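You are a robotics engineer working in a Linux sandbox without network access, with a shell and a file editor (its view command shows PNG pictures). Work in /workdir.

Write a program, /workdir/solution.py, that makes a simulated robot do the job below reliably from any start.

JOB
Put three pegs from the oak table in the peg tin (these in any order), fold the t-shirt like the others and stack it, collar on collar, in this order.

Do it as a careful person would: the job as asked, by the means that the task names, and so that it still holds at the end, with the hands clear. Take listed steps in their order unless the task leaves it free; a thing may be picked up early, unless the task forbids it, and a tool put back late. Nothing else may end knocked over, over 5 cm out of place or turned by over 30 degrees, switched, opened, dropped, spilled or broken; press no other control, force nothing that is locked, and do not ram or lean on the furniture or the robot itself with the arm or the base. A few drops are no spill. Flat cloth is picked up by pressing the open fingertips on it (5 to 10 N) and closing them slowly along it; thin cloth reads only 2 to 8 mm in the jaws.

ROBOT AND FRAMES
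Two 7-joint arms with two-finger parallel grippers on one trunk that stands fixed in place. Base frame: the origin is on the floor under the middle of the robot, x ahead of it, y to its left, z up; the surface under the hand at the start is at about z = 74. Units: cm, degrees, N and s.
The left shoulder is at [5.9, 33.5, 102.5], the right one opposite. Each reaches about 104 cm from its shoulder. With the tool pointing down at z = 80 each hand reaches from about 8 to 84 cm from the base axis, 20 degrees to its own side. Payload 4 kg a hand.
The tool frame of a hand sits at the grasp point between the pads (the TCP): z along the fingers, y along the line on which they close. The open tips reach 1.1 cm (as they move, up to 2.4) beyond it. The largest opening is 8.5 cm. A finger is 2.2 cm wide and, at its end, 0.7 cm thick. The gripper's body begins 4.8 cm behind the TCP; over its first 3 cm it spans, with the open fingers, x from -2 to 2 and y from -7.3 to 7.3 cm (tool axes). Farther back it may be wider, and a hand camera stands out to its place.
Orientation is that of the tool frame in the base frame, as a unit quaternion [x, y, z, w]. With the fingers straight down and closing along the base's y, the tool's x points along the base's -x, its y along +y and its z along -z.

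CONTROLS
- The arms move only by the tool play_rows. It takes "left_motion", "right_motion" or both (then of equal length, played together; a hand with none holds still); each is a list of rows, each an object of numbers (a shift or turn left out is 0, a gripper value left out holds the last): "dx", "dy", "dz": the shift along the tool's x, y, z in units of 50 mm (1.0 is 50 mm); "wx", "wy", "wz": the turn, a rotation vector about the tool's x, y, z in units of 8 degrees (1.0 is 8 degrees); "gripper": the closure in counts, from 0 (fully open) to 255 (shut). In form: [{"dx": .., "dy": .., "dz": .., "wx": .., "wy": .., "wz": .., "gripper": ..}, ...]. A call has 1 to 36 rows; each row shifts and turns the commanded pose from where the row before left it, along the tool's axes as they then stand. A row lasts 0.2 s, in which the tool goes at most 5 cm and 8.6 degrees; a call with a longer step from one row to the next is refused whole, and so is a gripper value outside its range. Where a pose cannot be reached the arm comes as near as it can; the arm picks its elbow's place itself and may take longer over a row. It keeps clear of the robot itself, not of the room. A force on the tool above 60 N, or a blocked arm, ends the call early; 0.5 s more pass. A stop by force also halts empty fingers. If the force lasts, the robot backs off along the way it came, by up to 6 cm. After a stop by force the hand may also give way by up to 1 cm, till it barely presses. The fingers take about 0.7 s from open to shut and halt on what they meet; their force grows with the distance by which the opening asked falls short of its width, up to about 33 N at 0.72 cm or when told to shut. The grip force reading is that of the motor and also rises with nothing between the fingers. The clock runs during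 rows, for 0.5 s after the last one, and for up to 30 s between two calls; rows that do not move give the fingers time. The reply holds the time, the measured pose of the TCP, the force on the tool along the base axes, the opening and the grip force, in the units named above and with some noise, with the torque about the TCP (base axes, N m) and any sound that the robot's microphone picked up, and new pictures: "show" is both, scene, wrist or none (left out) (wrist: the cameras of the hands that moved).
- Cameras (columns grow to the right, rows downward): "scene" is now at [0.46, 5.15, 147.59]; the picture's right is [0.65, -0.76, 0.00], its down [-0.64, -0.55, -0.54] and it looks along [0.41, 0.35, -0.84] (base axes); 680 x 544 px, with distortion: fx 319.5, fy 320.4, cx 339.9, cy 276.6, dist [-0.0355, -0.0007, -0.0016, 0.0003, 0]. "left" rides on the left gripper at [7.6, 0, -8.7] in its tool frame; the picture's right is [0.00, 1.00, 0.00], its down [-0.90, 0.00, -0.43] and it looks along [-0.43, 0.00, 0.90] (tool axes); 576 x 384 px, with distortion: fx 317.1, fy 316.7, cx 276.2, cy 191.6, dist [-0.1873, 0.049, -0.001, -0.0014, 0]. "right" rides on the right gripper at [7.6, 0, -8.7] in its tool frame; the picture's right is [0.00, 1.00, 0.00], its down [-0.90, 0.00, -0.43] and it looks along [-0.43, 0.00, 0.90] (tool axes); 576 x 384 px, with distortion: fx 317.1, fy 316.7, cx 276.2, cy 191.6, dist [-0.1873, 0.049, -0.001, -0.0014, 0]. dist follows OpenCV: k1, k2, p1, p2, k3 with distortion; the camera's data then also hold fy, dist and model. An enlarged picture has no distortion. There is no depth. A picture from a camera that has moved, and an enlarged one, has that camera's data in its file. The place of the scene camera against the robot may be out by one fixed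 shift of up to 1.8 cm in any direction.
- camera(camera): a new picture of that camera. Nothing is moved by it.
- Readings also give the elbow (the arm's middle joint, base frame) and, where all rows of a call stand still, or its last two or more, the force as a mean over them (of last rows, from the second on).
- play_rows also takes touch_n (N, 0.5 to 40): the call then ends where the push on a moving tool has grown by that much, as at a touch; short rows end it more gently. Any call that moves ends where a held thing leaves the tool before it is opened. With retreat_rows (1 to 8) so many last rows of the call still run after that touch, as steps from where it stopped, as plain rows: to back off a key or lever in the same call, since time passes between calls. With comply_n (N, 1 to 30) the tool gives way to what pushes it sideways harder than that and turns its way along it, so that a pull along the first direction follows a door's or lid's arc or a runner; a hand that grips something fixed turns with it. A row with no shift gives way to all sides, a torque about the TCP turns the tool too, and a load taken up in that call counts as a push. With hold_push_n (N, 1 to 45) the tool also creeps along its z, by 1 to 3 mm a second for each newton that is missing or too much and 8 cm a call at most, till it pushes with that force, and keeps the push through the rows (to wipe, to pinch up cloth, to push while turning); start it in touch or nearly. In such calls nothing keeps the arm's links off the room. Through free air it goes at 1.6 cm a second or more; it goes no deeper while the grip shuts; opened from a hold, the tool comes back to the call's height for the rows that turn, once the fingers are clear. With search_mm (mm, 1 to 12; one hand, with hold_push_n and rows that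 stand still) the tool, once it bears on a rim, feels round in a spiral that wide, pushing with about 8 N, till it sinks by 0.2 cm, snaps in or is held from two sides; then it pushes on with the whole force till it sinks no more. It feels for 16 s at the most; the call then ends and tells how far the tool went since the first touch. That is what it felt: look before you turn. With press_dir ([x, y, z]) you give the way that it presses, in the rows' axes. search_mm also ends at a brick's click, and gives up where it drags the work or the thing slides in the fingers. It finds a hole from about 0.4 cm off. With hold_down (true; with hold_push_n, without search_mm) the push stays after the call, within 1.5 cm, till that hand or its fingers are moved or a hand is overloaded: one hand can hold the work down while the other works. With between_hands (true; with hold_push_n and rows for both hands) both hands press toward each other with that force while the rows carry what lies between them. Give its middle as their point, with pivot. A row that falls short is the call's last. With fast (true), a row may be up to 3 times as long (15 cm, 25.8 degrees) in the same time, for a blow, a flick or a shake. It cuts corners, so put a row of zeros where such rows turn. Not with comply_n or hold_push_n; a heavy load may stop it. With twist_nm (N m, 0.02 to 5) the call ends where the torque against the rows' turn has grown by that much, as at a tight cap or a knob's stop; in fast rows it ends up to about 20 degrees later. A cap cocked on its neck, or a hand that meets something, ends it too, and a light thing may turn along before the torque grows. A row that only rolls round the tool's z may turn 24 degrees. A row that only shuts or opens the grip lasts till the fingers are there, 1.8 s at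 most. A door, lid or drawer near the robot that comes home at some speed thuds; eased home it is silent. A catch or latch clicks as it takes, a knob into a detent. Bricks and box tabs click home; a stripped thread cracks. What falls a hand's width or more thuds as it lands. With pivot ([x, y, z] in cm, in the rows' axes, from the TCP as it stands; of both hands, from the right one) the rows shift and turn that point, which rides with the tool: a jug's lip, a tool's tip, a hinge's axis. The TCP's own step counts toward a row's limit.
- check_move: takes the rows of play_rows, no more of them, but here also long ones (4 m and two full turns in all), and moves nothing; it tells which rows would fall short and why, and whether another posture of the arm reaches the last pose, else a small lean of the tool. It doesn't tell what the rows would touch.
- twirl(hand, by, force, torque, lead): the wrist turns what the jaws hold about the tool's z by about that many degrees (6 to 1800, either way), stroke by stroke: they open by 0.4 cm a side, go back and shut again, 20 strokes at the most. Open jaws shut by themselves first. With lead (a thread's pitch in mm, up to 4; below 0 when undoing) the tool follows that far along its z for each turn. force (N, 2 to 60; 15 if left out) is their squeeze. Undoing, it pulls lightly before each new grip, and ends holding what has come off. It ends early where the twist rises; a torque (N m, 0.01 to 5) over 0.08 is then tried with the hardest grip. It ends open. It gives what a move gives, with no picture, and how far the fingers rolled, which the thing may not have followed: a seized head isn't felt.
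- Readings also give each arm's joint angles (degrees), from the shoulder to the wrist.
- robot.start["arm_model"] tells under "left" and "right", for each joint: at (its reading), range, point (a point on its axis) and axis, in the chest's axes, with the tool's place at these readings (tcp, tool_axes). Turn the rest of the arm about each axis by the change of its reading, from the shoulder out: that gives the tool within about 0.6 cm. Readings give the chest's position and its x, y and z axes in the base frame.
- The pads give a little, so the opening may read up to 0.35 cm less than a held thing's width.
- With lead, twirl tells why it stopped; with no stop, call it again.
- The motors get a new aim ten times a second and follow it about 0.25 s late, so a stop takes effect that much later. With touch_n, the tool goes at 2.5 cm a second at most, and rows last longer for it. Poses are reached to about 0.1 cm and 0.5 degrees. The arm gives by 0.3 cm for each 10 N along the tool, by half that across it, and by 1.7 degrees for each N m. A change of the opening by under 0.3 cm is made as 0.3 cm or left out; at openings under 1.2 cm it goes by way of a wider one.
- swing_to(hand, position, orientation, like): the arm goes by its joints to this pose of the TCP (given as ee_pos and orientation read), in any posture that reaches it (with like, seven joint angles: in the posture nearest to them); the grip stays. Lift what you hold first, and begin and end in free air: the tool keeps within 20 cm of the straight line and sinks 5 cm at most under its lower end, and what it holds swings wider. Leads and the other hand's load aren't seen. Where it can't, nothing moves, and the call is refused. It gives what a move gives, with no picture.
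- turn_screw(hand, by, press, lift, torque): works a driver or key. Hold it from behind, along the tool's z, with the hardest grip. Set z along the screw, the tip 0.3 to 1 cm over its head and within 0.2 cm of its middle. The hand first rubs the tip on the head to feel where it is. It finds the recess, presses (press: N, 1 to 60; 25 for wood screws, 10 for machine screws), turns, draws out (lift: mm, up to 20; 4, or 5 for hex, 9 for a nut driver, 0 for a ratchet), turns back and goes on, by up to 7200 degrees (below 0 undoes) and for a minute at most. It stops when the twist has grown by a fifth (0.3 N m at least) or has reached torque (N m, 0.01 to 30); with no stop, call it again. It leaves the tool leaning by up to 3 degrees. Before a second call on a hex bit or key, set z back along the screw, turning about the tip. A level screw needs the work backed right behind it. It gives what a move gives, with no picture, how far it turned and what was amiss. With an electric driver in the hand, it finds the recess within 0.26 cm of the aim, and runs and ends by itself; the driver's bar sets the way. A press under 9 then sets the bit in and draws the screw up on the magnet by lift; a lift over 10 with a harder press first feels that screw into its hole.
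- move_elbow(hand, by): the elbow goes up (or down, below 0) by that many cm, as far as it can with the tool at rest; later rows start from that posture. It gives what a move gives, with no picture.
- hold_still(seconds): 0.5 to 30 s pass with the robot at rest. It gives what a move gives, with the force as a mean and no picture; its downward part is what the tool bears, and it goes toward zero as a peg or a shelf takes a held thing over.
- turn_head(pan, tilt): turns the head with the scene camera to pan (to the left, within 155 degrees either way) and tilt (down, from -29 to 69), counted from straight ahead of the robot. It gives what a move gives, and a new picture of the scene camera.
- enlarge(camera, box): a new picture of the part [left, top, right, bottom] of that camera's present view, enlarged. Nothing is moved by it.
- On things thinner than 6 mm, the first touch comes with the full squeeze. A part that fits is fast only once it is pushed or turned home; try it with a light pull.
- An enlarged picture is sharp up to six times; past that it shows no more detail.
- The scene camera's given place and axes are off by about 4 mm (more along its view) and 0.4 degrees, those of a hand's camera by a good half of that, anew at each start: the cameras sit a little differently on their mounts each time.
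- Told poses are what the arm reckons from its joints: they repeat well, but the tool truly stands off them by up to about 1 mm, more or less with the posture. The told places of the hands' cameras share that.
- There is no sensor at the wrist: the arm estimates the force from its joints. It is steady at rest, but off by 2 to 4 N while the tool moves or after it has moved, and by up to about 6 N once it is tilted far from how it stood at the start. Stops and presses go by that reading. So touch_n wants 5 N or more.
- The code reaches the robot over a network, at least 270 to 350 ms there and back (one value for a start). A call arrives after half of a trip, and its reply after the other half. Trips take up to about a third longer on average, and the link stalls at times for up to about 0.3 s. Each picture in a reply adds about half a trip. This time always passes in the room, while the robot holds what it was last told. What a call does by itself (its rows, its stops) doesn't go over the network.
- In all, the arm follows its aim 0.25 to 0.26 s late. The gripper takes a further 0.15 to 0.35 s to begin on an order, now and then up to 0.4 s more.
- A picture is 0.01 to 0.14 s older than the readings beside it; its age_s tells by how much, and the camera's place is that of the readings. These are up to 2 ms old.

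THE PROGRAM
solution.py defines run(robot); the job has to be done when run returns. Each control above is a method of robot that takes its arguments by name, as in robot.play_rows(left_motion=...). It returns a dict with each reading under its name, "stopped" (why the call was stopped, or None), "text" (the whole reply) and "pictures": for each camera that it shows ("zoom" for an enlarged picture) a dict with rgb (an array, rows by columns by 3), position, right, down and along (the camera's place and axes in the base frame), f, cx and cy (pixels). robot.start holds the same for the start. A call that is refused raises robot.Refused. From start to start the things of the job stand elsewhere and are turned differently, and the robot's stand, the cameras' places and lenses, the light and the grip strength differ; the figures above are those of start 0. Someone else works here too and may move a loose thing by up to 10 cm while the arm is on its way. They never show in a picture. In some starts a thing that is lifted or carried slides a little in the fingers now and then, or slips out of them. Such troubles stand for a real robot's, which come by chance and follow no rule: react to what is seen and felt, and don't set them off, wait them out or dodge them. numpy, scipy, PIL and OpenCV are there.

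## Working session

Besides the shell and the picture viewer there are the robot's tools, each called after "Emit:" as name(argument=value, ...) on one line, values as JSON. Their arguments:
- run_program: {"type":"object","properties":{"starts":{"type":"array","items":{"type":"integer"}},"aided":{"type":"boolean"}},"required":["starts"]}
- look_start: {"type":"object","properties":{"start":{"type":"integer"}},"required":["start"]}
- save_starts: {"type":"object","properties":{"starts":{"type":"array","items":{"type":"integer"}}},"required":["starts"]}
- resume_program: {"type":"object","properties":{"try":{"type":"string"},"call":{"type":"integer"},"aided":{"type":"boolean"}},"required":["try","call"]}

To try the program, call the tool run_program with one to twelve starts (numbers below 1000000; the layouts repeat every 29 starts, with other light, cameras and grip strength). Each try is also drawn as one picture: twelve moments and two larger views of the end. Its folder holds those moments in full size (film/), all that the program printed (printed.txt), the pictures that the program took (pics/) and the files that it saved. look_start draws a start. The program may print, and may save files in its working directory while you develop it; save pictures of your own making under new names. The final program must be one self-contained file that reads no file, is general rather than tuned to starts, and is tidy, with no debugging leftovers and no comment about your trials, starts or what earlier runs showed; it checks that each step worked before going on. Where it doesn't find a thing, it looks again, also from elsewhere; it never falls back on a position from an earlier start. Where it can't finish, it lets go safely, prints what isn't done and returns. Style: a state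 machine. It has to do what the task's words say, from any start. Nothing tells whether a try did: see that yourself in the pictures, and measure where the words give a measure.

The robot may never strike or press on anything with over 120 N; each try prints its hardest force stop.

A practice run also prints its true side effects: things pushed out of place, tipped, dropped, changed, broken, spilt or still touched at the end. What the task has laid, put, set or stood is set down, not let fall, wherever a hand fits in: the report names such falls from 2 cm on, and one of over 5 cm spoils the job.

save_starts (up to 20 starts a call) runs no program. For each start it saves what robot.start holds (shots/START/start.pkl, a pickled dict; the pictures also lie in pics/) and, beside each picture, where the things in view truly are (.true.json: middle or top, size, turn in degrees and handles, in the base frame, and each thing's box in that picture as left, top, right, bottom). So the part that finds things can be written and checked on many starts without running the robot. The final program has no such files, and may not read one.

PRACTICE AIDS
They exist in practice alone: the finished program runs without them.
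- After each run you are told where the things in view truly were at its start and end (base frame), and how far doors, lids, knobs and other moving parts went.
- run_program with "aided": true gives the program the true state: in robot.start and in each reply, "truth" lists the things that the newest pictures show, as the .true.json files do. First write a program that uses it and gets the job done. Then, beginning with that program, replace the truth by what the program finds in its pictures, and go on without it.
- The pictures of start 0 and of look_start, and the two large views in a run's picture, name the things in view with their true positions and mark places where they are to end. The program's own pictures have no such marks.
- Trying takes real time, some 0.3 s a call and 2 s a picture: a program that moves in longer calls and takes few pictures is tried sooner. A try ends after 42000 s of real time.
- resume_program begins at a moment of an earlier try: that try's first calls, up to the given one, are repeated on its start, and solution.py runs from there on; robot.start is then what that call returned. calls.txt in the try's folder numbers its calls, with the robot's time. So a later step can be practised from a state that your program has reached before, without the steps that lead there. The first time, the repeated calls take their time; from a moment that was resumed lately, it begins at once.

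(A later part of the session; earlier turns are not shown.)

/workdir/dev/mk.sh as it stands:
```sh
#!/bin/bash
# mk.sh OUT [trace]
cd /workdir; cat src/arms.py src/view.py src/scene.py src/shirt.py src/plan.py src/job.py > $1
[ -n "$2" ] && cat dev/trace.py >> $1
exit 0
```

```bash
cd /workdir && cat src/plan.py
```

```text
# ---------------------------------------------------------------- choosing hands, postures and places

OUT_OF_REACH = 4.0  # a pair of postures that costs more than this cannot be taken
ONE_HAND, BOTH_HANDS = [(hand,) for hand in HANDS], [HANDS, HANDS[::-1]]
PEG_LEANS = np.arange(-15.0, 50, 5)
STACK_SPAN = 9.8  # between the pinches on the strip's half line; the farther apart, the more its hanging ends widen
PINCH_OPENING, WIDE_OPENING, RELEASE_OPENING = 4.0, 7.0, 3.0  # a pinch draws up a ridge of half its opening
# Places all over the pattern, and all over the strip between its side folds.
PATTERN = np.concatenate([PLAN[::18, ::18][FLAT[::18, ::18] > 0] - PATTERN_AT, both_sides(HALF_OUTLINE)])
STRIP = np.stack(grid(np.linspace(0, SHIRT_LENGTH - 2, 10), np.linspace(-0.5, 0.5, 5) * FOLD_WIDTH), axis=-1)

# Pinching postures by hand, and the line between them: its middle, its bearing toward the first hand, its length.
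# A steady grip does not roll the hands, which would draw pleats in the cloth.
Grip = namedtuple("Grip", "postures middle angle span steady", defaults=(False,))
# The line's middle, bearing and height at each stop of its way; `back` is the bearing in which the cloth trails.
Lay = namedtuple("Lay", "cost grip stops back")
# What each place on the table costs: for cloth that must lie flat, a corner that could snag, other cloth, and a hand.
Room = namedtuple("Room", "flat corners loose hands")


def peg_postures(hand, place, slant, steepest):
    """For each of PEG_LEANS, the easiest posture with the jaws across a peg at this place, give or take `slant`."""
    slants, flips = grid(np.linspace(-1, 1, 7), np.array([0.0, 180.0]))
    tip, out = above(place.centre, 0.3)[..., None, :], outward(hand, place.centre)[..., None, None]
    yaws = out + wrap(np.asarray(place.angle)[..., None, None] + flips + slants * slant - out)
    pointings = aim(yaws, PEG_LEANS[:, None])
    costs = sum(effort(hand, tip[..., None, :] + rise * UP, pointings, yaws) for rise in (0, 7)) / 2
    return cheapest(tip, pointings, yaws, costs + 0.7 * slants ** 2 + over(abs(PEG_LEANS[:, None]), 0, steepest))


def peg_carries(start, end, steepest):
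    """By hand, the postures that pick a peg up and that put it down. The same lean at both keeps it level."""
    return {hand: (peg_postures(hand, start, 40, 50), peg_postures(hand, end, 0, steepest)) for hand in HANDS}


def carry_cost(carries):
    return np.min([pick.cost + put.cost for pick, put in carries.values()], axis=(0, -1))


def best_carry(carries):
    hand = min(carries, key=lambda name: carry_cost({name: carries[name]}))
    lean = np.argmin(sum(posture.cost for posture in carries[hand]))
    return hand, *(Posture(posture.tip[0], posture.pointing[lean], posture.yaw[lean]) for posture in carries[hand])


def peg_way(hand, start, end, bare, heights):
    """Stations that carry a peg low and, where there is room, over bare wood, so that a slip does no harm.

    `bare` tells how far each place is from the cloth and the table's edges; `heights` how high the peg must be there.
    """
    first, last, shares = start.tip[:2], end.tip[:2], np.linspace(0, 1, 17)[:, None, None]
    vias = np.concatenate([PLAN[::16, ::16][bare[::16, ::16] > 3], [(first + last) / 2]])
    ways = np.concatenate([first + (vias - first) * shares[:-1], vias + (last - vias) * shares])
    steps, yaws = length(np.diff(ways, axis=0)), np.linspace(start.yaw, end.yaw, len(ways))
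    risks = np.clip(8 - sample(bare, ways), 0, 12) / 2 + 3 * np.maximum(40 - length(ways - SHOULDER[hand][:2]), 0) / 10
    way = ways[:, (steps * (1 + risks[1:])).sum(axis=0).argmin()]
    tips = above(way, ndimage.maximum_filter1d(sample(heights, way), 7))
    lean = np.degrees(np.arcsin(roll(end.pointing, end.yaw)))
    postures = [hold_posture(hand, tip, yaw, wish=aim(yaw, lean)) for tip, yaw in zip(tips[:-1:4], yaws[:-1:4])]
    return [{hand: posture} for posture in [*postures, end._replace(tip=tips[-1])]]


def distances(top, pile, tin):
    """How far each place is from the table's edge, the pile and the tin."""
    return depth(top), -depth(filled(rectangle(*pile, PILE_SIZE + 2))), -depth(filled(rectangle(*tin, TIN_SIZE)))


def blocked_spot(top, pile, tin):
    """The best spot to spread the shirt on, if the tin takes room from it that is needed; else None."""
    edge, to_pile, to_tin = distances(top, pile, tin)
    radii = np.min([edge, to_pile, *(110 - length(PLAN - SHOULDER[hand][:2]) for hand in HANDS)], axis=0)
    if np.minimum(radii, to_tin).max() > min(26.5, radii.max() - 2):
        return None
    return PLAN[np.unravel_index(radii.argmax(), radii.shape)]


def plan_slide(scene, tin, goals, costs, hands=HANDS):
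    """The hand, its posture on a long wall and the shift that slide the tin, clear of the cloth, to the best goal."""
    to_cloth, shifts = -depth(scene.cloth()), goals - tin.centre
    ways = np.linspace(0, 1, 21)[:, None, None] * shifts
    floor = np.stack(grid(*[np.linspace(-0.5, 0.5, 5)] * 2), axis=-1) * TIN_SIZE
    gaps = sample(np.minimum(to_cloth, depth(scene.top) + 1), ways[..., None, :] + placed(floor, *tin)).min(axis=-1)
    costs, options = costs + 10 * (min(gaps[0, 0], 1.5) - gaps).max(axis=0).clip(0), []
    for hand, wall, flip, lean in product(hands, (0.5, -0.5), (0, 180), (-15, 0, 15, 30)):
        tip = above(tin.centre + wall * TIN_SIZE[1] * heading(tin.angle + 90), TIN_HEIGHT - 1.8)
        yaw = outward(hand, tip) + wrap(tin.angle + flip - outward(hand, tip))
        totals = costs + effort(hand, tip + with_z(ways[::10], 0), aim(yaw, lean), yaw).sum(axis=0) + (lean / 40) ** 2
        totals += (4 - sample(to_cloth, tip[:2] + ways).min(axis=0)).clip(0)
        options.append((totals.min(), hand, Posture(tip, aim(yaw, lean), yaw), shifts[totals.argmin()]))
    cost, *best = min(options, key=lambda option: option[0])
    if cost > 15:
        raise Trouble("there is no clear way for the tin")
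    return best


def make_room(top, pile, tin):
    edge, to_pile, to_tin = distances(top, pile, tin)
    return Room(over(-edge, -5, -1.5) + over(-to_tin, -6, -2) + over(-to_pile, -6, -1),
                np.interp(np.min([edge, to_tin - 2, to_pile + 2], axis=0), [0, 6], [3, 0]),
                over(-edge, -3, 4) + over(-to_tin, -5, -1) + over(-to_pile, -2, 8),
                over(-edge, -4, -2) + over(-np.minimum(to_pile, to_tin), -7, -4))


def take(order, first, second, skew):
    """The grip of these hands on two places, or of one hand on the first place with the second toward the cloth."""
    if len(order) == 1:
        angle = bearing(first - second) + 90
        return Grip({order[0]: pinch_posture(order[0], above(first, 0), angle, skew)}, first, angle, 0.0)
    tips, angle = dict(zip(order, (above(first, 0), above(second, 0)))), bearing(first - second)
    postures = {hand: pinch_posture(hand, tips[hand], angle, skew, partner(tips, hand)) for hand in order}
    return Grip(postures, (first + second) / 2, angle, length(first - second))


def grips(first, second, skew, orders=BOTH_HANDS):
    """The grips on two places that are in reach."""
    options = [take(order, first, second, skew) for order in orders]
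    return [grip for grip in options if total(grip.postures) < OUT_OF_REACH]


def grip_cost(room, places, skew):
    """The cost of pinching pairs of places."""
    first, second = np.moveaxis(places, -2, 0)
    reach = np.minimum(*(total(take(order, first, second, skew).postures) for order in BOTH_HANDS))
    return np.minimum(reach + sample(room.hands, places).sum(axis=-1), 30)


def line_ends(hands, middle, angle, span, height):
    return {hand: above(middle + way * span / 2 * heading(angle), height) for hand, way in zip(hands, (1, -1))}


def station(grip, middle, angle, height, wish=None):
    """The hands' postures with their line at a place, bearing and height."""
    tips = line_ends(grip.postures, middle, angle, grip.span, height)
    return {hand: hold_posture(hand, tips[hand], p.yaw + angle - grip.angle, partner(tips, hand), wish,
                               roll(p.pointing, p.yaw) if grip.steady else None)
            for hand, p in grip.postures.items()}


def trailing(back):
    """Fingers that point back at the cloth they draw, so that the pinched edge falls forward when let go."""
    return aim(back, 26)


def best_lay(grip, stops, back, cost):
    """The easiest of several ways, given side by side in the arrays."""
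    each = np.zeros(len(cost))
    stops, back = [(middle + each[:, None], angle + each, height) for middle, angle, height in stops], back + each
    for stop in stops[:-2]:
        cost = cost + 0.6 * total(station(grip, *stop))
    cost = cost + total(grip.postures) + total(station(grip, *stops[-1], trailing(back)))
    best = cost.argmin()
    return Lay(cost[best], grip, [(middle[best], angle[best], height) for middle, angle, height in stops], back[best])


def cheapest_plan(plans):
    return min(plans, key=lambda plan: plan.cost, default=None)


def hung(points, first, second):
    """Places of the pattern as they hang from two of them: down from their line, and along it toward the first."""
    offsets, along = np.asarray(points) - (first + second) / 2, unit(first - second)
    return np.stack([abs(dot(offsets, across(along))) - PINCH_OPENING / 2, dot(offsets, along)], axis=-1)


def laid(middle, angle, back, points):
    """Where hanging places come to lie, once they are drawn out behind the hands' line."""
    points = np.asarray(points)
    down, along = heading(back)[..., None, :], heading(angle)[..., None, :]
    return middle[..., None, :] + points[:, :1] * down + points[:, 1:] * along


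def spread(grip, room, cloth, sides, ahead, flat=(), corners=()):
    """Plan to hang the cloth from a grip and to draw it out on the table.

    `cloth`, `flat` and `corners` are hanging places of the room's kinds. `sides` are the sides of the hands' line on
    which the cloth may trail. ahead(lying) is the cost of going on, where lying(places) tells where hanging places end.
    """
    drop, ends = cloth[:, 0].max(), [grip.span / 2, -grip.span / 2]
    shoulders = np.array([SHOULDER[hand][:2] for hand in (list(grip.postures) * 2)[:2]] * 2)
    hands = list(product((-2, 4), ends))

    def fitting(middle, angle, back):
        kinds = (room.loose, cloth), (room.flat, flat), (room.corners, corners), (room.hands, hands)
        costs = [sample(field, laid(middle, angle, back, points)).max(-1) for field, points in kinds if len(points)]
        return sum(costs) + 0.2 * ((angle - grip.angle) / 90) ** 2

    def best_of(middle, angle, back):
        start = middle + (drop + 4) * heading(back)
        stops = [(grip.middle, grip.angle, 9),
                 (0.55 * grip.middle + 0.45 * start, 0.6 * grip.angle + 0.4 * angle, 0.75 * drop),
                 (start, angle, drop + 3),
                 ((start + middle) / 2, angle, drop / 2 + 1.5),
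                 (middle + 4 * heading(back), angle, 3.5),
                 (middle, angle, 1.0)]
        return best_lay(grip, stops, back, fitting(middle, angle, back) + ahead(partial(laid, middle, angle, back)))

    places = PLAN[::16, ::16][room.hands[::16, ::16] < 1]
    index, turn, side = grid(np.arange(len(places)), np.arange(-120.0, 121, 15), sides)
    ways = places[index], grip.angle + turn, grip.angle + turn + 90 * side
    reach = length(laid(*ways, list(product((0, drop + 4), ends))) - shoulders)
    rough = fitting(*ways) + (over(reach, 70, 98) + over(reach, 40, 20)).mean(axis=-1)
    chosen = np.argsort(rough)[:max((rough < rough.min() + 2.5).sum(), 200)]
    coarse = best_of(*(values[chosen[::len(chosen) // 350 + 1]] for values in ways))
    x, y, turn = grid(*[np.linspace(-1, 1, 5)] * 3)
    middle, angle, _ = coarse.stops[-1]
    return best_of(middle + 3 * np.stack([x, y], axis=-1), angle + 10 * turn, coarse.back + 10 * turn)


def tuck(grip, inward):
    """Plan to lift a fold line till the side beyond it hangs, and to lay the line down again over that side."""
    stops = [(grip.middle + shift * heading(inward), grip.angle, height)
             for shift, height in ((5, 8), (14.5, 16), (8, 9), (2, 3), (-0.5, 1))]
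    return best_lay(grip, stops, inward, np.zeros(1))


def stack_grips(middle, collar, pile):
    """The upright grips on a strip's half line, with each camera facing either way; `collar` is the strip's bearing."""
    order = HANDS if dot(heading(pile.angle), pile.centre) > 0 else HANDS[::-1]
    angle = collar + 90
    tips = line_ends(order, middle, angle, STACK_SPAN, 0)
    options = [[pinch_posture(hand, tips[hand], angle, 8, partner(tips, hand), 22, [flip]) for flip in (0.0, 180.0)]
               for hand in order]
    return [Grip(dict(zip(order, postures)), middle, angle, STACK_SPAN, steady=True) for postures in product(*options)]


def stack_cost(middle, collar, pile):
    """About what it costs to pinch a strip and to turn it to the pile's bearing."""
    turn, costs = wrap(pile.angle - collar), []
    for grip in stack_grips(middle, collar, pile):
        twists = [abs(p.yaw + turn - outward(hand, pile.centre)) for hand, p in grip.postures.items()]
        costs.append(total(grip.postures) + sum(over(twist, 100, 160) for twist in twists))
    return np.minimum(np.min(costs, axis=0) + (turn / 60) ** 2, 30)


def stack(grip, pile):
    """Plan to hang the strip by its half line and to draw it over the pile from the collar's end."""
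    angle, back = grip.angle + wrap(pile.angle + 90 - grip.angle), heading(pile.angle)
    end, short = pile.centre - (SHIRT_LENGTH / 4 - WIDE_OPENING / 2 + 0.3) * back, np.arange(0.0, 6)
    run, hang = (24.5 - short)[:, None], PILE_HEIGHT + SHIRT_LENGTH / 2
    stops = [(grip.middle, grip.angle, 14),
             (grip.middle, grip.angle, hang),
             ((grip.middle + end + run * back) / 2, (grip.angle + angle) / 2, hang),
             (end + run * back, angle, hang - 0.5),
             (end + np.minimum(run, 23) * back, angle, hang - 3),
             (end + 13 * back, angle, PILE_HEIGHT + 12),
             (end + 2.5 * back, angle, PILE_HEIGHT + 3.5),
             (end, angle, PILE_HEIGHT + 1.8)]
    return best_lay(grip, stops, pile.angle, 0.4 * short)


# ---- the ways to hang the shirt, and what each leaves to do

def fan(outline_half):
    """Hanging places all over a shape, given by its half width at some distances down."""
    downs, shares = grid(np.linspace(0, outline_half[-1][0], 11), np.linspace(-1, 1, 9))
    return np.stack([downs, shares * np.interp(downs, *np.transpose(outline_half))], axis=-1)


def plan_cone(grip, room):
    """From one end the shirt hangs as a cone, whose other end is a corner."""
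    def ahead(lying):
        return np.mean([grip_cost(room, lying([[0, 0], [48, aside]]), 45) for aside in (-7, 7)], axis=0)

    return spread(grip, room, fan([[0, 4], [18, 11], [38, 16], [50, 13]]), (1, -1), ahead)


def plan_pair(grip, room):
    """Between two ends the shirt hangs as a triangle, or by its sleeves."""
    def ahead(lying):
        return np.mean([grip_cost(room, lying([[0, way * 24], [32, way * 7]]), 45) for way in (1, -1)], axis=0)

    return spread(grip, room, fan([[0, 27], [14, 24], [28, 20], [38, 12]]), (1, -1), ahead)


def fold_pinches(side):
    """The places of the pattern that are pinched for a side's fold: at the shoulder and at the hem."""
    return np.array([[43.5, side * FOLD_LINE], [2.0, side * FOLD_LINE]])


def collar_bearing(lying, ends):
    hem, collar = np.moveaxis(lying(hung([[0, 0], [SHIRT_LENGTH, 0]], *ends)), -2, 0)
    return bearing(collar - hem)


def plan_edge(grip, room, pile, ends, trail):
    """Between two neighbouring corners, `ends` in the pattern, the shirt hangs flat.

    The side that hung lowest comes to lie smoothest, and is best folded first.
    """
    def ahead(lying):
        folds = [grip_cost(room, lying(hung(fold_pinches(side), *ends)), 25) + 1.5 * (side * ends[:, 1] > 0).all()
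                 for side in (1, -1)]
        return np.minimum(*folds) + over(abs(wrap(collar_bearing(lying, ends) - pile.angle)), 30, 150)

    hem_corners = both_sides(HALF_OUTLINE[:1])
    return spread(grip, room, hung(PATTERN, *ends), (trail,), ahead, hung(STRIP, *ends), hung(hem_corners, *ends))


def plan_first_side(grip, room, pile, side):
    """Hung by a fold line and drawn out again, the shirt comes to lie on the side beyond that line."""
    ends = fold_pinches(side)

    def ahead(lying):
        half = lying(hung([[SHIRT_LENGTH / 2, 0]], *ends))[..., 0, :]
        second_fold = grip_cost(room, lying(hung(fold_pinches(-side), *ends)), 25)
        return second_fold + stack_cost(half, collar_bearing(lying, ends), pile)

    far_corners = HALF_OUTLINE[[0, 3]] * [1, -side]
    return spread(grip, room, hung(PATTERN, *ends), (-side,), ahead, hung(STRIP, *ends), hung(far_corners, *ends))
```

```bash
cd /workdir && sed -n 1,300p src/job.py
```

```text
# ---------------------------------------------------------------- the job

TWO_LAYERS, FOUR_LAYERS = 0.2, 0.52  # the least that the jaws read with so many layers of the cloth in them
PUSH, ARM_STIFFNESS = 7.0, 33.0
MOST_STEPS, MOST_PINCHES = 110, 48
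# A corner of the pattern: where it is pinched, a place out beyond it, and how far from there it is still that corner.
Corner = namedtuple("Corner", "pinch beyond leeway")
HEM = {side: Corner(np.array([1.7, 15.6 * side]), np.array([-3, 20.3 * side]), 7) for side in (1, -1)}
SLEEVE = {side: Corner(np.array([36.5, 24 * side]), np.array([39.5, 30.5 * side]), 18) for side in (1, -1)}
# The pairs of corners to hang the shirt by, each with a cost: the hem tends to roll up, the shoulders to flop over.
EDGES = ((SLEEVE[1], HEM[1], 0), (SLEEVE[-1], HEM[-1], 0), (HEM[1], HEM[-1], 2), (SLEEVE[1], SLEEVE[-1], 4))


def raised(postures, height):
    """The postures drawn back till the lowest corners of the fingertips are at a height."""
    return {hand: p._replace(tip=p.tip + p.pointing * (height + 1.1 * length(p.pointing[:2])) / p.pointing[2])
            for hand, p in postures.items()}


def shortfall(opening):
    """How much less far the fingers reach at an opening than when they are nearly shut."""
    return np.interp(opening, [4, 5, 6, 7, 8.5], [0, 0.15, 0.35, 0.62, 1.15])


class Job(Arms):
    """A state machine: each state is a method that does one step, or checks the last, and returns the next state."""

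    def __init__(self, robot):
        super().__init__(robot)
        self.head = self.scene = self.table = self.tin = self.tin_home = self.pile = self.room = None
        self.correction = np.zeros(3)
        self.pegs_in, self.peg_searches, self.not_pegs, self.hidden_pegs = 0, 0, [], []
        self.holding, self.last_lay, self.second_side, self.target = (), None, None, None
        self.pinches = self.misses = self.pairs = self.hangs = self.tin_misses = self.slides = 0
        self.stacked = False

    def run(self):
        self.work_from(self.survey)
        self.work_from(self.return_tin)
        with suppress(Trouble):
            self.park()
        if self.pegs_in < 3:
            print(f"Not done: only {self.pegs_in} of the three pegs are in the tin.")
        if not self.stacked:
            print("Not done: the t-shirt is not folded neatly on the pile.")
        if self.tin_home:
            print("Not done: the tin is not back in its place.")

    def work_from(self, state):
        troubles = 0
        for _ in range(MOST_STEPS):
            try:
                state, troubles = state(), 0
            except (Trouble, ValueError, IndexError) as trouble:  # the last two come of a picture that makes no sense
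                print(f"{state.__name__}: {trouble}")
                state, troubles = self.recover(state, trouble), troubles + 1
            if state is None or troubles > 6:
                return

    # ---- looking

    def zoom(self, points, margin):
        pixels = View(self.head, self.correction).pixels(points)
        size = self.head["rgb"].shape[1::-1]
        box = np.clip([pixels.min(axis=0) - margin, pixels.max(axis=0) + margin], 0, size)
        reply = self.call("enlarge", camera="scene", box=box.round().astype(int).ravel().tolist())
        return View(reply["pictures"]["zoom"], self.correction)

    def turn_head(self, place):
        tilt = np.degrees(np.arctan2(73, length(place) - 10))
        self.head = self.call("turn_head", pan=float(bearing(place)), tilt=float(tilt))["pictures"]["scene"]

    def look(self):
        """Take the hands out of the way and see how everything lies now."""
        self.park()
        self.scene = Scene(self.zoom(above(rectangle(self.table, 0.0, TABLE_SIZE), 0), 12), self.table)
        self.note_tin(self.scene.tin())
        self.pile = self.scene.pile(self.pile) or self.pile
        if self.tin is None or self.pile is None:
            raise OutOfSight("the tin or the pile is not in sight")
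        self.room = make_room(self.scene.top, self.pile, self.tin)

    def note_tin(self, tin):
        """Keep the tin's new place, with its ends named as before."""
        if tin and self.tin:
            tin = tin._replace(angle=self.tin.angle + wrap(tin.angle - self.tin.angle, 180))
        self.tin = tin or self.tin

    def shirt(self, height):
        self.look()
        pile = depth(self.scene.covered(self.pile, PILE_SIZE + 2, PILE_HEIGHT)) > -1
        piece = self.scene.cloth_on(self.pile)
        loose = pieces(self.scene.white & ~(pile if piece is None else pile & piece), 100)
        if not loose:
            raise OutOfSight("no loose shirt is in sight")
        return Shirt(self.scene, loose[0], height, self.room.hands < 1.5)

    def wrist_view(self, hand):
        return View(self.call("camera", camera=hand)["pictures"][hand])

    def look_down(self, place, height):
        """Take a hand's camera over a place. Tells which hand that is."""
        postures = {}
        for hand in HANDS:
            way = outward(hand, place)
            tip = above(place - 0.35 * height * heading(way), height)
            postures[hand] = hold_posture(hand, tip, way, wish=aim(way, 24))
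        hand = min(HANDS, key=lambda name: postures[name].cost + length(place - SHOULDER[name][:2]) / 50)
        self.park()
        self.move(self.arcs({hand: postures[hand]}, 8.5) + [{hand: postures[hand]}], 1.5)
        return hand

    def survey(self):
        """Find the table, and turn the head to it."""
        for hand in HANDS:
            self.reset(hand)
        for pan in (0.0, 25.0, -25.0):
            self.turn_head(60 * heading(pan))
            self.turn_head(find_table(View(self.head)))
            self.table = find_table(View(self.head))
            scene = Scene(View(self.head), self.table)
            if scene.tin() and scene.pile():
                break
        self.look()
        return self.calibrate

    def calibrate(self):
        """Find where the head's camera truly is from where it sees the fingertips."""
        eye, places = self.scene.view.position, PLAN[::8, ::8][depth(self.scene.bare())[::8, ::8] > 6.5]
        tips = eye + (above(places, 0) - eye) * (1 - 15 / (eye[2] - TABLE))
        unclear = [peg.centre for peg in self.visible_pegs()]
        unclear += [self.scene.view.behind(self.tip(hand)) for hand in HANDS]
        goals = {}
        for hand in HANDS:
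            ways = bearing(places) - 80 * SIDE[hand]
            costs = effort(hand, tips, aim(ways, 30), ways) + length(places - self.table - [0, 30 * SIDE[hand]]) / 20
            costs += sum(over(length(places - place), 15, 11) for place in unclear)
            best = np.argmin(costs + sum(over(length(tips - goal.tip), 35, 22) for goal in goals.values()))
            goals[hand] = Posture(tips[best], aim(ways[best], 30), ways[best])
        self.move(self.arcs(goals, 0.0) + [goals], 1.5)
        rays = [fingertip_ray(self.zoom(self.tip(hand)[None], 56), self.tip(hand), self.axes(hand)) for hand in HANDS]
        off_rays = [np.eye(3) - np.outer(ray, ray) for ray in rays]
        sideways = np.concatenate(off_rays + [0.05 * np.eye(3)])
        misses = np.concatenate([off @ (self.tip(hand) - eye) for off, hand in zip(off_rays, HANDS)] + [np.zeros(3)])
        shift = np.linalg.lstsq(sideways, misses, rcond=None)[0]
        if length(shift) > 3.4 or length(sideways @ shift - misses) > 0.55:
            raise Trouble("the fingertips were not seen where they could be")
        self.correction = self.correction + shift
        self.table = find_table(View(self.head, self.correction))
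        return self.move_peg

    # ---- pegs

    def visible_pegs(self):
        found = find_pegs(self.scene.view, self.scene.bare(), 0.11)
        return [peg for peg in found if sum(length(peg.centre - place) < 3 for place in self.not_pegs) < 2]

    def slot(self):
        return Place(self.tin.centre + (-2.1, 2.1, 0)[self.pegs_in] * heading(self.tin.angle + 90), self.tin.angle)

    def peg_goal(self, peg):
        """The tin or, where no one hand reaches both, a place on the way at which the other hand takes the peg over."""
        if carry_cost(peg_carries(peg, self.slot(), 28)) < OUT_OF_REACH:
            return self.slot(), True
        places = PLAN[::20, ::20][depth(self.scene.bare())[::20, ::20] > 7]
        index, angles = grid(np.arange(len(places)), np.arange(0.0, 180, 30))
        stops = Place(places[index], angles)
        best = np.argmin(carry_cost(peg_carries(peg, stops, 50)) + carry_cost(peg_carries(stops, self.slot(), 28)))
        return Place(stops.centre[best], angles[best]), False

    def pegs_below(self, hand, place):
        """The pegs that a hand's camera shows near a place."""
        view = self.wrist_view(hand)
        return find_pegs(view, (self.scene.bare() | Scene(view, self.table).bare()) & (length(PLAN - place) < 14), 0.18)

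    def move_peg(self):
        self.look()
        pegs, self.hidden_pegs = self.hidden_pegs + self.visible_pegs(), []
        if self.pegs_in == 3 or not pegs and self.peg_searches >= 2:
            return self.make_way
        if not pegs:
            return self.search_pegs
        goal, home = self.peg_goal(pegs[0])
        hand, pick, put = best_carry(peg_carries(pegs[0], goal, 28 if home else 50))
        self.move(self.arcs({hand: pick._replace(tip=pick.tip + 15 * UP)}, 5.0), 1.5)
        near = [peg for peg in self.pegs_below(hand, pegs[0].centre) if length(peg.centre - pegs[0].centre) < 3]
        if not near:
            self.not_pegs.append(pegs[0].centre)
            raise Trouble("the hand's camera shows no peg there")
        _, pick, put = best_carry({hand: peg_carries(near[0], goal, 28 if home else 50)[hand]})
        there = self.way(hand, pick, put)
        self.take_peg(hand, pick)
        try:
            self.move(there)
            self.put_peg(hand, self.over_tin(hand, put) if home else put)
        except Trouble:
            if self.opening(hand) > 0.7:
                self.move(self.way(hand, self.posture(hand), pick))
                self.put_peg(hand, pick)
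            raise
        self.pegs_in += home
        return self.move_peg

    def way(self, hand, start, end):
        cloth = self.scene.cloth()
        heap = cloth & ~self.scene.covered(self.pile, PILE_SIZE + 4, PILE_HEIGHT)
        near_things = depth(cloth | self.scene.tin_mask) > -8
        heights = np.maximum(np.interp(depth(heap), [-7, -3, 3], [5.5, 9, 16]), 8.5 * near_things)
        return peg_way(hand, start, end, np.minimum(depth(self.scene.top) + 1, -depth(cloth)), heights)

    def take_peg(self, hand, pick):
        down = pick._replace(tip=pick.tip + 1.1 * length(pick.pointing[:2]) * UP)
        self.move([{hand: down._replace(tip=down.tip + rise * UP)} for rise in (7, 2.5)])
        if self.move([{hand: down}], 0.2, touch_n=12) and self.tip(hand)[2] > down.tip[2] + 0.6:
            raise Trouble("a finger came down on something")
        self.grip([hand], 0)
        if not 0.7 < self.opening(hand) < 2.3:
            self.let_go([hand])
            raise Trouble("the jaws missed the peg")

    def over_tin(self, hand, put):
        """The posture over the peg's place in the tin, by the hand's camera or, failing that twice, the head's."""
        for _ in range(3):
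            before, tin = self.slot(), tin_below(self.wrist_view(hand), self.tin)
            if tin is None:
                break
            self.note_tin(tin)
            yaw = put.yaw + self.tin.angle - before.angle
            turn = Rotation.from_euler("z", yaw - put.yaw, degrees=True)
            put = Posture(above(self.slot().centre, 0), turn.apply(put.pointing), yaw)
            if length(self.slot().centre - before.centre) < 2.5:
                return put
            self.move([{hand: put._replace(tip=above(put.tip, 9))}])
        self.tin_misses += 1
        if self.tin_misses < 2:
            raise Trouble("the tin is not under the hand")
        return put

    def put_peg(self, hand, put):
        self.move([{hand: put._replace(tip=above(put.tip, height))} for height in (7.5, 6)])
        self.move([{hand: put._replace(tip=above(put.tip, -0.2))}], 0.15, touch_n=7)
        if self.opening(hand) < 0.7 or self.tip(hand)[2] > TABLE + 4.2:
            raise Trouble("the peg did not come down in its place")
        self.grip([hand], 2.6)
        self.move([{hand: put._replace(tip=above(put.tip, 8))}])

    def search_pegs(self):
        """Look with a hand's camera at the places that the heap, the pile and the tin hide from the head."""
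        self.peg_searches += 1
        for thing in [*pieces(self.scene.white, 100), self.scene.tin_mask]:
            for place in sorted(PLAN[thing], key=length)[-1:]:
                self.hidden_pegs = self.pegs_below(self.look_down(place, 22), place)[:1]
                if self.hidden_pegs:
                    self.peg_searches -= 1
                    return self.move_peg
        return self.move_peg

    # ---- the tin

    def make_way(self):
        """If the tin leaves too little room to spread the shirt, slide it aside."""
        self.look()
        spot = blocked_spot(self.scene.top, self.pile, self.tin)
        if spot is None or self.slides >= 3:
            return self.unfold
        goals = PLAN[::5, ::5][self.scene.top[::5, ::5]]
        self.slide_tin(goals, (52 - length(goals - spot)).clip(0) / 4 + length(goals - self.tin.centre) / 50)
        return self.make_way

    def return_tin(self):
        if self.tin_home is None:
            return None
        self.look()
        if length(self.tin.centre - self.tin_home.centre) < 2:
            self.tin_home = None
        elif self.slides < 8:
            self.slide_tin(self.tin_home.centre[None], 0)
            return self.return_tin
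        return None

    def slide_tin(self, goals, costs):
        """Take the tin by a wall and slide it to the best of some places."""
        self.slides += 1
        hand, grip, _ = plan_slide(self.scene, self.tin, goals, costs)
        self.move(self.arcs({hand: grip._replace(tip=grip.tip + 13 * UP)}, 3.6), 1.5)
        self.move([{hand: grip._replace(tip=above(self.tin.centre, 9))}])
        self.note_tin(tin_below(self.wrist_view(hand), self.tin))
        _, grip, shift = plan_slide(self.scene, self.tin, goals, costs, [hand])
        self.move([{hand: grip._replace(tip=grip.tip + rise * UP)} for rise in (6, 3)])
        if self.move([{hand: grip}], 0.2, touch_n=8):
            raise Trouble("a finger came down on the tin")
        self.tin_home, self.tin = self.tin_home or self.tin, self.tin._replace(centre=self.tin.centre + shift)
        try:
            self.grip([hand], 0)
            self.move([{hand: grip._replace(tip=grip.tip + with_z(shift, 0.1))}], 0.4)
        finally:
            self.grip([hand], 3)
        self.move([{hand: self.posture(hand)._replace(tip=self.tip(hand) + 6 * UP)}])
```

```bash
cd /workdir && sed -n 300,600p src/job.py
```

```text
        self.move([{hand: self.posture(hand)._replace(tip=self.tip(hand) + 6 * UP)}])

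    # ---- handling cloth

    def pinch(self, grip, thickness, opening=PINCH_OPENING, least=TWO_LAYERS, tries=2):
        """Take the cloth at a grip's places. A hand whose jaws then read less than `least` tries again."""
        self.pinches += 1
        self.move(self.arcs({hand: p._replace(tip=p.tip + 15 * UP) for hand, p in grip.postures.items()}, opening), 1.5)
        self.move([raised(grip.postures, 6), raised(grip.postures, thickness)])
        weak = grip.postures
        for attempt in range(tries):
            self.press(weak, opening)
            self.shut(weak, opening, attempt > 0)
            weak = {hand: posture for hand, posture in weak.items() if self.opening(hand) < least}
            if not weak:
                self.holding, self.misses, self.last_lay = tuple(grip.postures), 0, None
                return
            self.move([{hand: p._replace(opening=opening) for hand, p in raised(weak, rise).items()}
                       for rise in (0.3, 0.5, 0.7, 0.9, thickness)])
        self.let_go(tuple(grip.postures))
        self.misses += 1
        raise Trouble("a pinch took too little cloth")

    def press(self, postures, opening):
        """Press the open fingertips on the cloth."""
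        free = {hand: self.now[hand + "_contact_force"][2] for hand in postures}
        self.move([raised(postures, -shortfall(opening))], 0.15)
        for _ in range(3):
            lacks = {hand: PUSH - (self.now[hand + "_contact_force"][2] - free[hand]) for hand in postures}
            if all(-8 < lack < 3.5 for lack in lacks.values()):
                break
            rows = {hand + "_motion": [{"dz": lack / ARM_STIFFNESS / 5}] for hand, lack in lacks.items()}
            self.call("play_rows", **rows)

    def shut(self, hands, opening, patient):
        """Close the fingertips slowly along the cloth, and rise as they grow longer.

        Rows that do not stir the hand wait for the fingers.
        """
        step, stir, waits = (1.0, 0.0, 0) if patient else (0.67, 0.02, 3)
        widths = np.maximum(opening - step * np.arange(1, opening / step + 1 + waits), 0)
        before, after = (shortfall(np.minimum(widths + lag * step, opening)) for lag in (2.5, 1.5))
        rows = [{"gripper": closure(width), "dz": -rise / 5, "dx": stir * (-1) ** index}
                for index, (width, rise) in enumerate(zip(widths, before - after))]
        self.call("play_rows", **{hand + "_motion": rows for hand in hands})

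    def let_go(self, hands, stations=()):
        """Follow the stations, open the fingers at the last and back them out."""
        last = stations[-1] if stations else {hand: self.posture(hand) for hand in hands}
        out = [{hand: p._replace(tip=p.tip - back * p.pointing + rise * UP, opening=RELEASE_OPENING)
                for hand, p in last.items()}
               for back, rise in ((0, 0.1), (0, 0.2), (0, 0.3), (0, 0.4), (3.5, 0.4), (4, 4.5))]
        self.move([*stations, *out])
        self.holding = ()

    def hang_and_lay(self, plan, taut=0.0):
        """Lift the pinched cloth till it hangs, part the hands till it is taut or `taut` long, and lay it down."""
        grip, up, down = plan.grip, plan.stops[:-3], plan.stops[-3:]
        self.move([station(grip, *stop) for stop in up], 1.5)
        if taut > grip.span + 1:
            felt = self.move([station(grip._replace(span=taut), *up[-1])], 0.3, touch_n=5)
            grip = grip._replace(span=length(self.tip("left") - self.tip("right")) - 1.0 * felt)
        self.lay(plan._replace(grip=grip, stops=down))

    def lay(self, plan):
        """Take the pinched cloth along a planned way, and let go at its end."""
        grip, stops = plan.grip, plan.stops
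        stations = [station(grip, *stop) for stop in stops[:-2]]
        stations += [station(grip, *stop, trailing(plan.back)) for stop in stops[-2:]]
        for hand, posture in stations[-1].items():
            lowest = abs(tool_axes(posture).as_matrix()[2, :2]) @ [1.1, RELEASE_OPENING / 2 + 0.7]
            stations[-1][hand] = posture._replace(tip=posture.tip + max(lowest - 0.6, 0) * UP)
        try:
            self.let_go(self.holding, stations)
        except Trouble:
            if max(length(self.tip(hand) - posture.tip) for hand, posture in stations[-1].items()) > 8:
                raise
            self.let_go(self.holding, stations[-1:])
        self.last_lay = plan

    def hold_at(self, shirt, end, margin=1.9):
        """Where to pinch the cloth by a place on its edge: farther in after each miss."""
        return shirt.inside(end, margin + 0.7 * self.misses)

    # ---- spreading the shirt

    def unfold(self):
        """Choose the next move toward a shirt that lies flat with its front up and one side folded under."""
        if self.pinches >= MOST_PINCHES:
            return None
        shirt = self.shirt(0.4)
        if self.pegs_in < 3 and self.visible_pegs():
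            return self.move_peg
        if shirt.place and self.hangs < 6:
            if shirt.face_up and self.fold_first_side(shirt):
                return self.fold_second_side
            if self.lay_by_edge(shirt):
                return self.unfold
        self.hangs = 0
        if self.last_lay is None or self.pairs >= 4 or self.misses > 1 or not self.lay_by_pair(shirt):
            self.lay_by_end(shirt)
        return self.unfold

    def lay_by_end(self, shirt):
        """Hang the shirt from one end: what hangs lowest is then a corner."""
        reachable = (grips(self.hold_at(shirt, end), shirt.centre, 45, ONE_HAND) for end in shirt.ends())
        plan = cheapest_plan(plan_cone(grip, self.room) for grip in next(filter(None, reachable), []))
        if plan is None:
            raise Trouble("the shirt is out of reach")
        self.pinch(plan.grip, 1.6)
        self.hang_and_lay(plan)
        self.pairs = 0

    def lay_by_pair(self, shirt):
        """Hang the shirt between an end that was held and the one that hung lowest. Tells whether it could."""
        back, aside = heading(self.last_lay.back), heading(self.last_lay.stops[-1][1])
        one_hand = len(self.last_lay.grip.postures) == 1
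        for way in (0,) if one_hand else (1, -1) if self.pairs == 1 else (-1, 1):
            held = shirt.extreme(way * aside - 0.6 * back)
            lowest = shirt.ring[length(shirt.ring - held).argmax()] if one_hand else shirt.extreme(back)
            if length(held - lowest) <= 24:
                continue
            options = grips(self.hold_at(shirt, held), self.hold_at(shirt, lowest), 45)
            plan = cheapest_plan(plan_pair(grip._replace(span=grip.span + 4), self.room) for grip in options)
            if plan:
                self.pinch(plan.grip, 1.8)
                self.hang_and_lay(plan._replace(grip=plan.grip._replace(span=plan.grip.span - 5)), plan.grip.span + 6)
                self.pairs += 1
                return True
        return False

    def lay_by_edge(self, shirt):
        """Hang the shirt by two neighbouring corners and lay it out front up. Tells whether it could."""
        options = []
        for *corners, cost in EDGES:
            ends = np.array([corner.pinch for corner in corners])
            beyond = shirt.at([corner.beyond for corner in corners])
            first, second = places = np.array([self.hold_at(shirt, end, 1.6) for end in beyond])
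            cost += 2 * over(length(places - shirt.at(ends)) / [corner.leeway for corner in corners], 0.4, 1).sum()
            if self.last_lay and length(places.mean(axis=0) - self.last_lay.stops[-1][0]) < 8:
                cost += 2
            trail = np.sign(dot(across(first - second), shirt.centre - first)) * (1 if shirt.face_up else -1)
            options += [(cost, grip, ends, trail) for grip in grips(first, second, 45) if cost < 12 and grip.span > 24]
        best, taut = None, 0
        for cost, grip, ends, trail in sorted(options, key=lambda option: option[0] + total(option[1].postures)):
            if best is None or cost + total(grip.postures) + 1.5 < best.cost:
                plan = plan_edge(grip, self.room, self.pile, ends, trail)
                if best is None or plan.cost + cost < best.cost:
                    best, taut = plan._replace(cost=plan.cost + cost), length(ends[0] - ends[1]) + 1.5
        if best:
            self.pinch(best.grip, 1.4)
            self.hang_and_lay(best, taut)
            self.hangs += 1
        return best is not None

    # ---- folding

    def fold_grips(self, shoulder, hem):
        """The grips on a fold line, a little in from its ends."""
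        inward = unit(shoulder - hem) * (1 + 0.3 * self.misses)
        return grips(shoulder - 2.3 * inward, hem + 1.9 * inward, 25)

    def fold_first_side(self, shirt):
        """Fold one side under, and lay the shirt where the rest can be done. Tells whether it could."""
        lines = {side: shirt.fold_line(side) for side in (1, -1)}
        plans = [(plan_first_side(grip, self.room, self.pile, side), side)
                 for side, line in lines.items() if line for grip in self.fold_grips(*line)]
        plan, side = min(plans, key=lambda option: option[0].cost, default=(None, 0))
        if plan is None or plan.cost > min(7 + 2.5 * self.hangs, 14.5):
            return False
        self.pinch(plan.grip, 1.2)
        self.hang_and_lay(plan, length(np.subtract(*fold_pinches(side))) + 2.5)
        self.hangs, self.second_side = self.hangs + 1, -side
        return True

    def folded_edges(self, shirt):
        """Where the cloth's two long edges lie, station by station from the hem to the shoulder."""
        middle, angle, _ = self.last_lay.stops[-1]
        line = placed(np.linspace([-18, 0], [17, 0], 15), middle + 9 * heading(self.last_lay.back), angle)
        if sample(shirt.field, line).min() < 1:
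            raise Trouble("the shirt does not lie where it was laid")
        return np.array([shirt.crossing(point, heading(self.last_lay.back)) for point in line]).transpose(1, 0, 2)

    def fold_second_side(self):
        shirt, inward = self.shirt(1.0), heading(self.last_lay.back)
        crease, far_side = self.folded_edges(shirt)
        hem, shoulder, crooked = straight(crease)
        flat = shirt.place and shirt.face_up and shirt.fold_line(self.second_side)
        if crooked > 1.8 or np.ptp(length(far_side - crease)[:7]) > 3.3 or not flat:
            raise Trouble("the first side fold is not straight, or the rest is not flat")
        along = unit(shoulder - hem)
        inward = across(along) * np.sign(dot(across(along), inward))
        neck = placed(NECK, *shirt.collar(self.second_side))[0]
        uneven = dot(neck - shoulder, inward) + CREEP - FOLD_WIDTH / 2
        if abs(uneven) > 1.9:
            raise Trouble(f"the collar would lie {abs(uneven):.1f} cm from the middle")
        width = FOLD_WIDTH - CREEP - SECOND_CREASE + 0.5 * uneven
        hem, shoulder = shirt.crossing((shoulder + hem) / 2 + width * inward, along)
        options = self.fold_grips(shoulder, hem)
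        plan = cheapest_plan(tuck(grip._replace(span=grip.span + 1), bearing(-inward)) for grip in options)
        if plan is None:
            raise Trouble("the second side is out of reach")
        self.pinch(plan.grip, 1.2)
        self.lay(plan)
        return self.fold_onto_pile

    def fold_onto_pile(self):
        shirt = self.shirt(1.2)
        edges = self.folded_edges(shirt)
        hem, shoulder, crooked = straight(edges.mean(axis=0))
        widths, along = length(edges[0] - edges[1]), unit(shoulder - hem)
        if crooked > 1.5 or abs(np.median(widths) - FOLD_WIDTH) > 1.5 or widths.max() > FOLD_WIDTH + 2.7:
            raise Trouble(f"the strip is {widths.min():.1f} to {widths.max():.1f} cm wide")
        hem = shirt.crossing((hem + shoulder) / 2, along)[0]
        collar = shirt.fit_top(np.arange(-7.7, 7.8, 0.7), Place(hem, bearing(along)))
        if collar is None or abs(dot(placed(NECK, *collar)[0] - hem, across(along))) > 1.9:
            raise Trouble("the collar is not in the middle of the strip")
        sides = shirt.crossing(hem + (dot(shirt.extreme(along) - hem, along) / 2 + 0.5) * along, across(along))
        self.target = self.pile_from_above().pile_below(self.pile) or self.pile
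        self.park()
        options = stack_grips(sides.mean(axis=0), bearing(along), self.target)
        plan = cheapest_plan(stack(grip, self.target) for grip in options)
        if total(plan.grip.postures) > 2 * OUT_OF_REACH:
            raise Trouble("the strip is out of reach")
        self.pinch(plan.grip, 2.2, WIDE_OPENING, FOUR_LAYERS, 4)
        self.lay(plan)
        return self.check_stack

    def pile_from_above(self):
        """What a hand's camera shows over the pile, without the rows of the picture that hold the fingers."""
        hand = self.look_down(self.pile.centre, 35)
        view = self.wrist_view(hand)
        view.rgb[int(view.pixels(self.tip(hand))[1]) - 10:] = 0
        return Scene(view, self.table)

    def check_stack(self):
        """See that the shirt keeps to the pile's edges and to its size. If it does not, it is folded anew."""
        overhangs = self.pile_from_above().overhangs(self.target)
        self.stacked = overhangs.max() < 1.8 and overhangs.sum(axis=0).max() < 2.5
        if self.stacked:
            return None
        print(f"The shirt stands out past the pile by {overhangs.max():.1f} cm.")
        return self.take_off_pile if self.pinches < MOST_PINCHES - 20 else None

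    def take_off_pile(self):
        """Take the shirt from the top of the pile, and lay it out on the table again."""
        options = grips(self.pile.centre, self.pile.centre + heading(self.pile.angle), 45, ONE_HAND)
        plan = cheapest_plan(plan_cone(grip, self.room) for grip in options)
        if plan is None:
            raise Trouble("the pile is out of reach")
        on_top = {hand: p._replace(tip=above(p.tip, PILE_HEIGHT + 0.6)) for hand, p in plan.grip.postures.items()}
        self.pinch(plan.grip._replace(postures=on_top), 2.5)
        self.hang_and_lay(plan._replace(stops=[(*plan.stops[0][:2], 30), *plan.stops[1:]]))
        self.target, self.pairs, self.hangs = None, 0, 0
        return self.unfold

    # ---- troubles

    def recover(self, state, trouble):
        """Put down what the hands still hold, and choose the state to go on from."""
        if isinstance(trouble, OutOfSight):
            return self.take_off_pile if self.target else self.survey
        if not self.holding:
            folding = state in (self.fold_second_side, self.fold_onto_pile)
            return self.unfold if folding and not 0 < self.misses < 3 else state
        self.pairs = self.hangs = 0
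        with suppress(Trouble):
            self.lay_by_one_hand()
        if self.holding:
            self.grip(self.holding, RELEASE_OPENING)
            self.holding = ()
        return self.unfold

    def lay_by_one_hand(self):
        """Lay the hanging shirt out with the hand that holds it best, once the other one is out of the way."""
        hand = max(self.holding, key=lambda name: (self.opening(name) > 0.08, name == "left"))
        if self.opening(hand) < 0.08 or self.tip(hand)[2] < TABLE + 8:
            return
        for other in set(self.holding) - {hand}:
            self.grip([other], RELEASE_OPENING)
            self.move(self.arcs({other: self.parking(other)}), 1.5)
        now, self.holding = self.posture(hand), (hand,)
        plan = plan_cone(Grip({hand: now}, now.tip[:2], now.yaw, 0.0), self.room)
        self.hang_and_lay(plan._replace(stops=plan.stops[1:]))


def run(robot):
    Job(robot).run()
```

```bash
cd /workdir && export OMP_NUM_THREADS=1 OPENBLAS_NUM_THREADS=1 && cat tmp/dry_before.txt | tail -5; dev/mk.sh tmp/sol.py; (time timeout 560 python3 dev/dry.py 22) 2>&1 | tail -15
```

```text
22 t 408 active 75 real 125 shift [ 1.3 -0.4 -0.5] pegs 3 x -10.0..11.1 y -11.1..13.8 z -0.4..4.0 neck [ 0.4 11.1  1.1] [(133.6, 'tin held [ 0.2 -5.1]'), (141.6, 'tin left at [43.1 48.8]'), (390.9, 'tin held [ 0.2 -5.1]'), (398.8, 'tin left at [49.8  0.3]')]
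22 t 408 active 75 real 122 shift [ 1.3 -0.4 -0.5] pegs 3 x -10.0..11.1 y -11.1..13.8 z -0.4..4.0 neck [ 0.4 11.1  1.1] [(133.6, 'tin held [ 0.2 -5.1]'), (141.6, 'tin left at [43.1 48.8]'), (390.9, 'tin held [ 0.2 -5.1]'), (398.8, 'tin left at [49.8  0.3]')]

real	2m2.447s
user	2m1.435s
sys	0m1.029s
```

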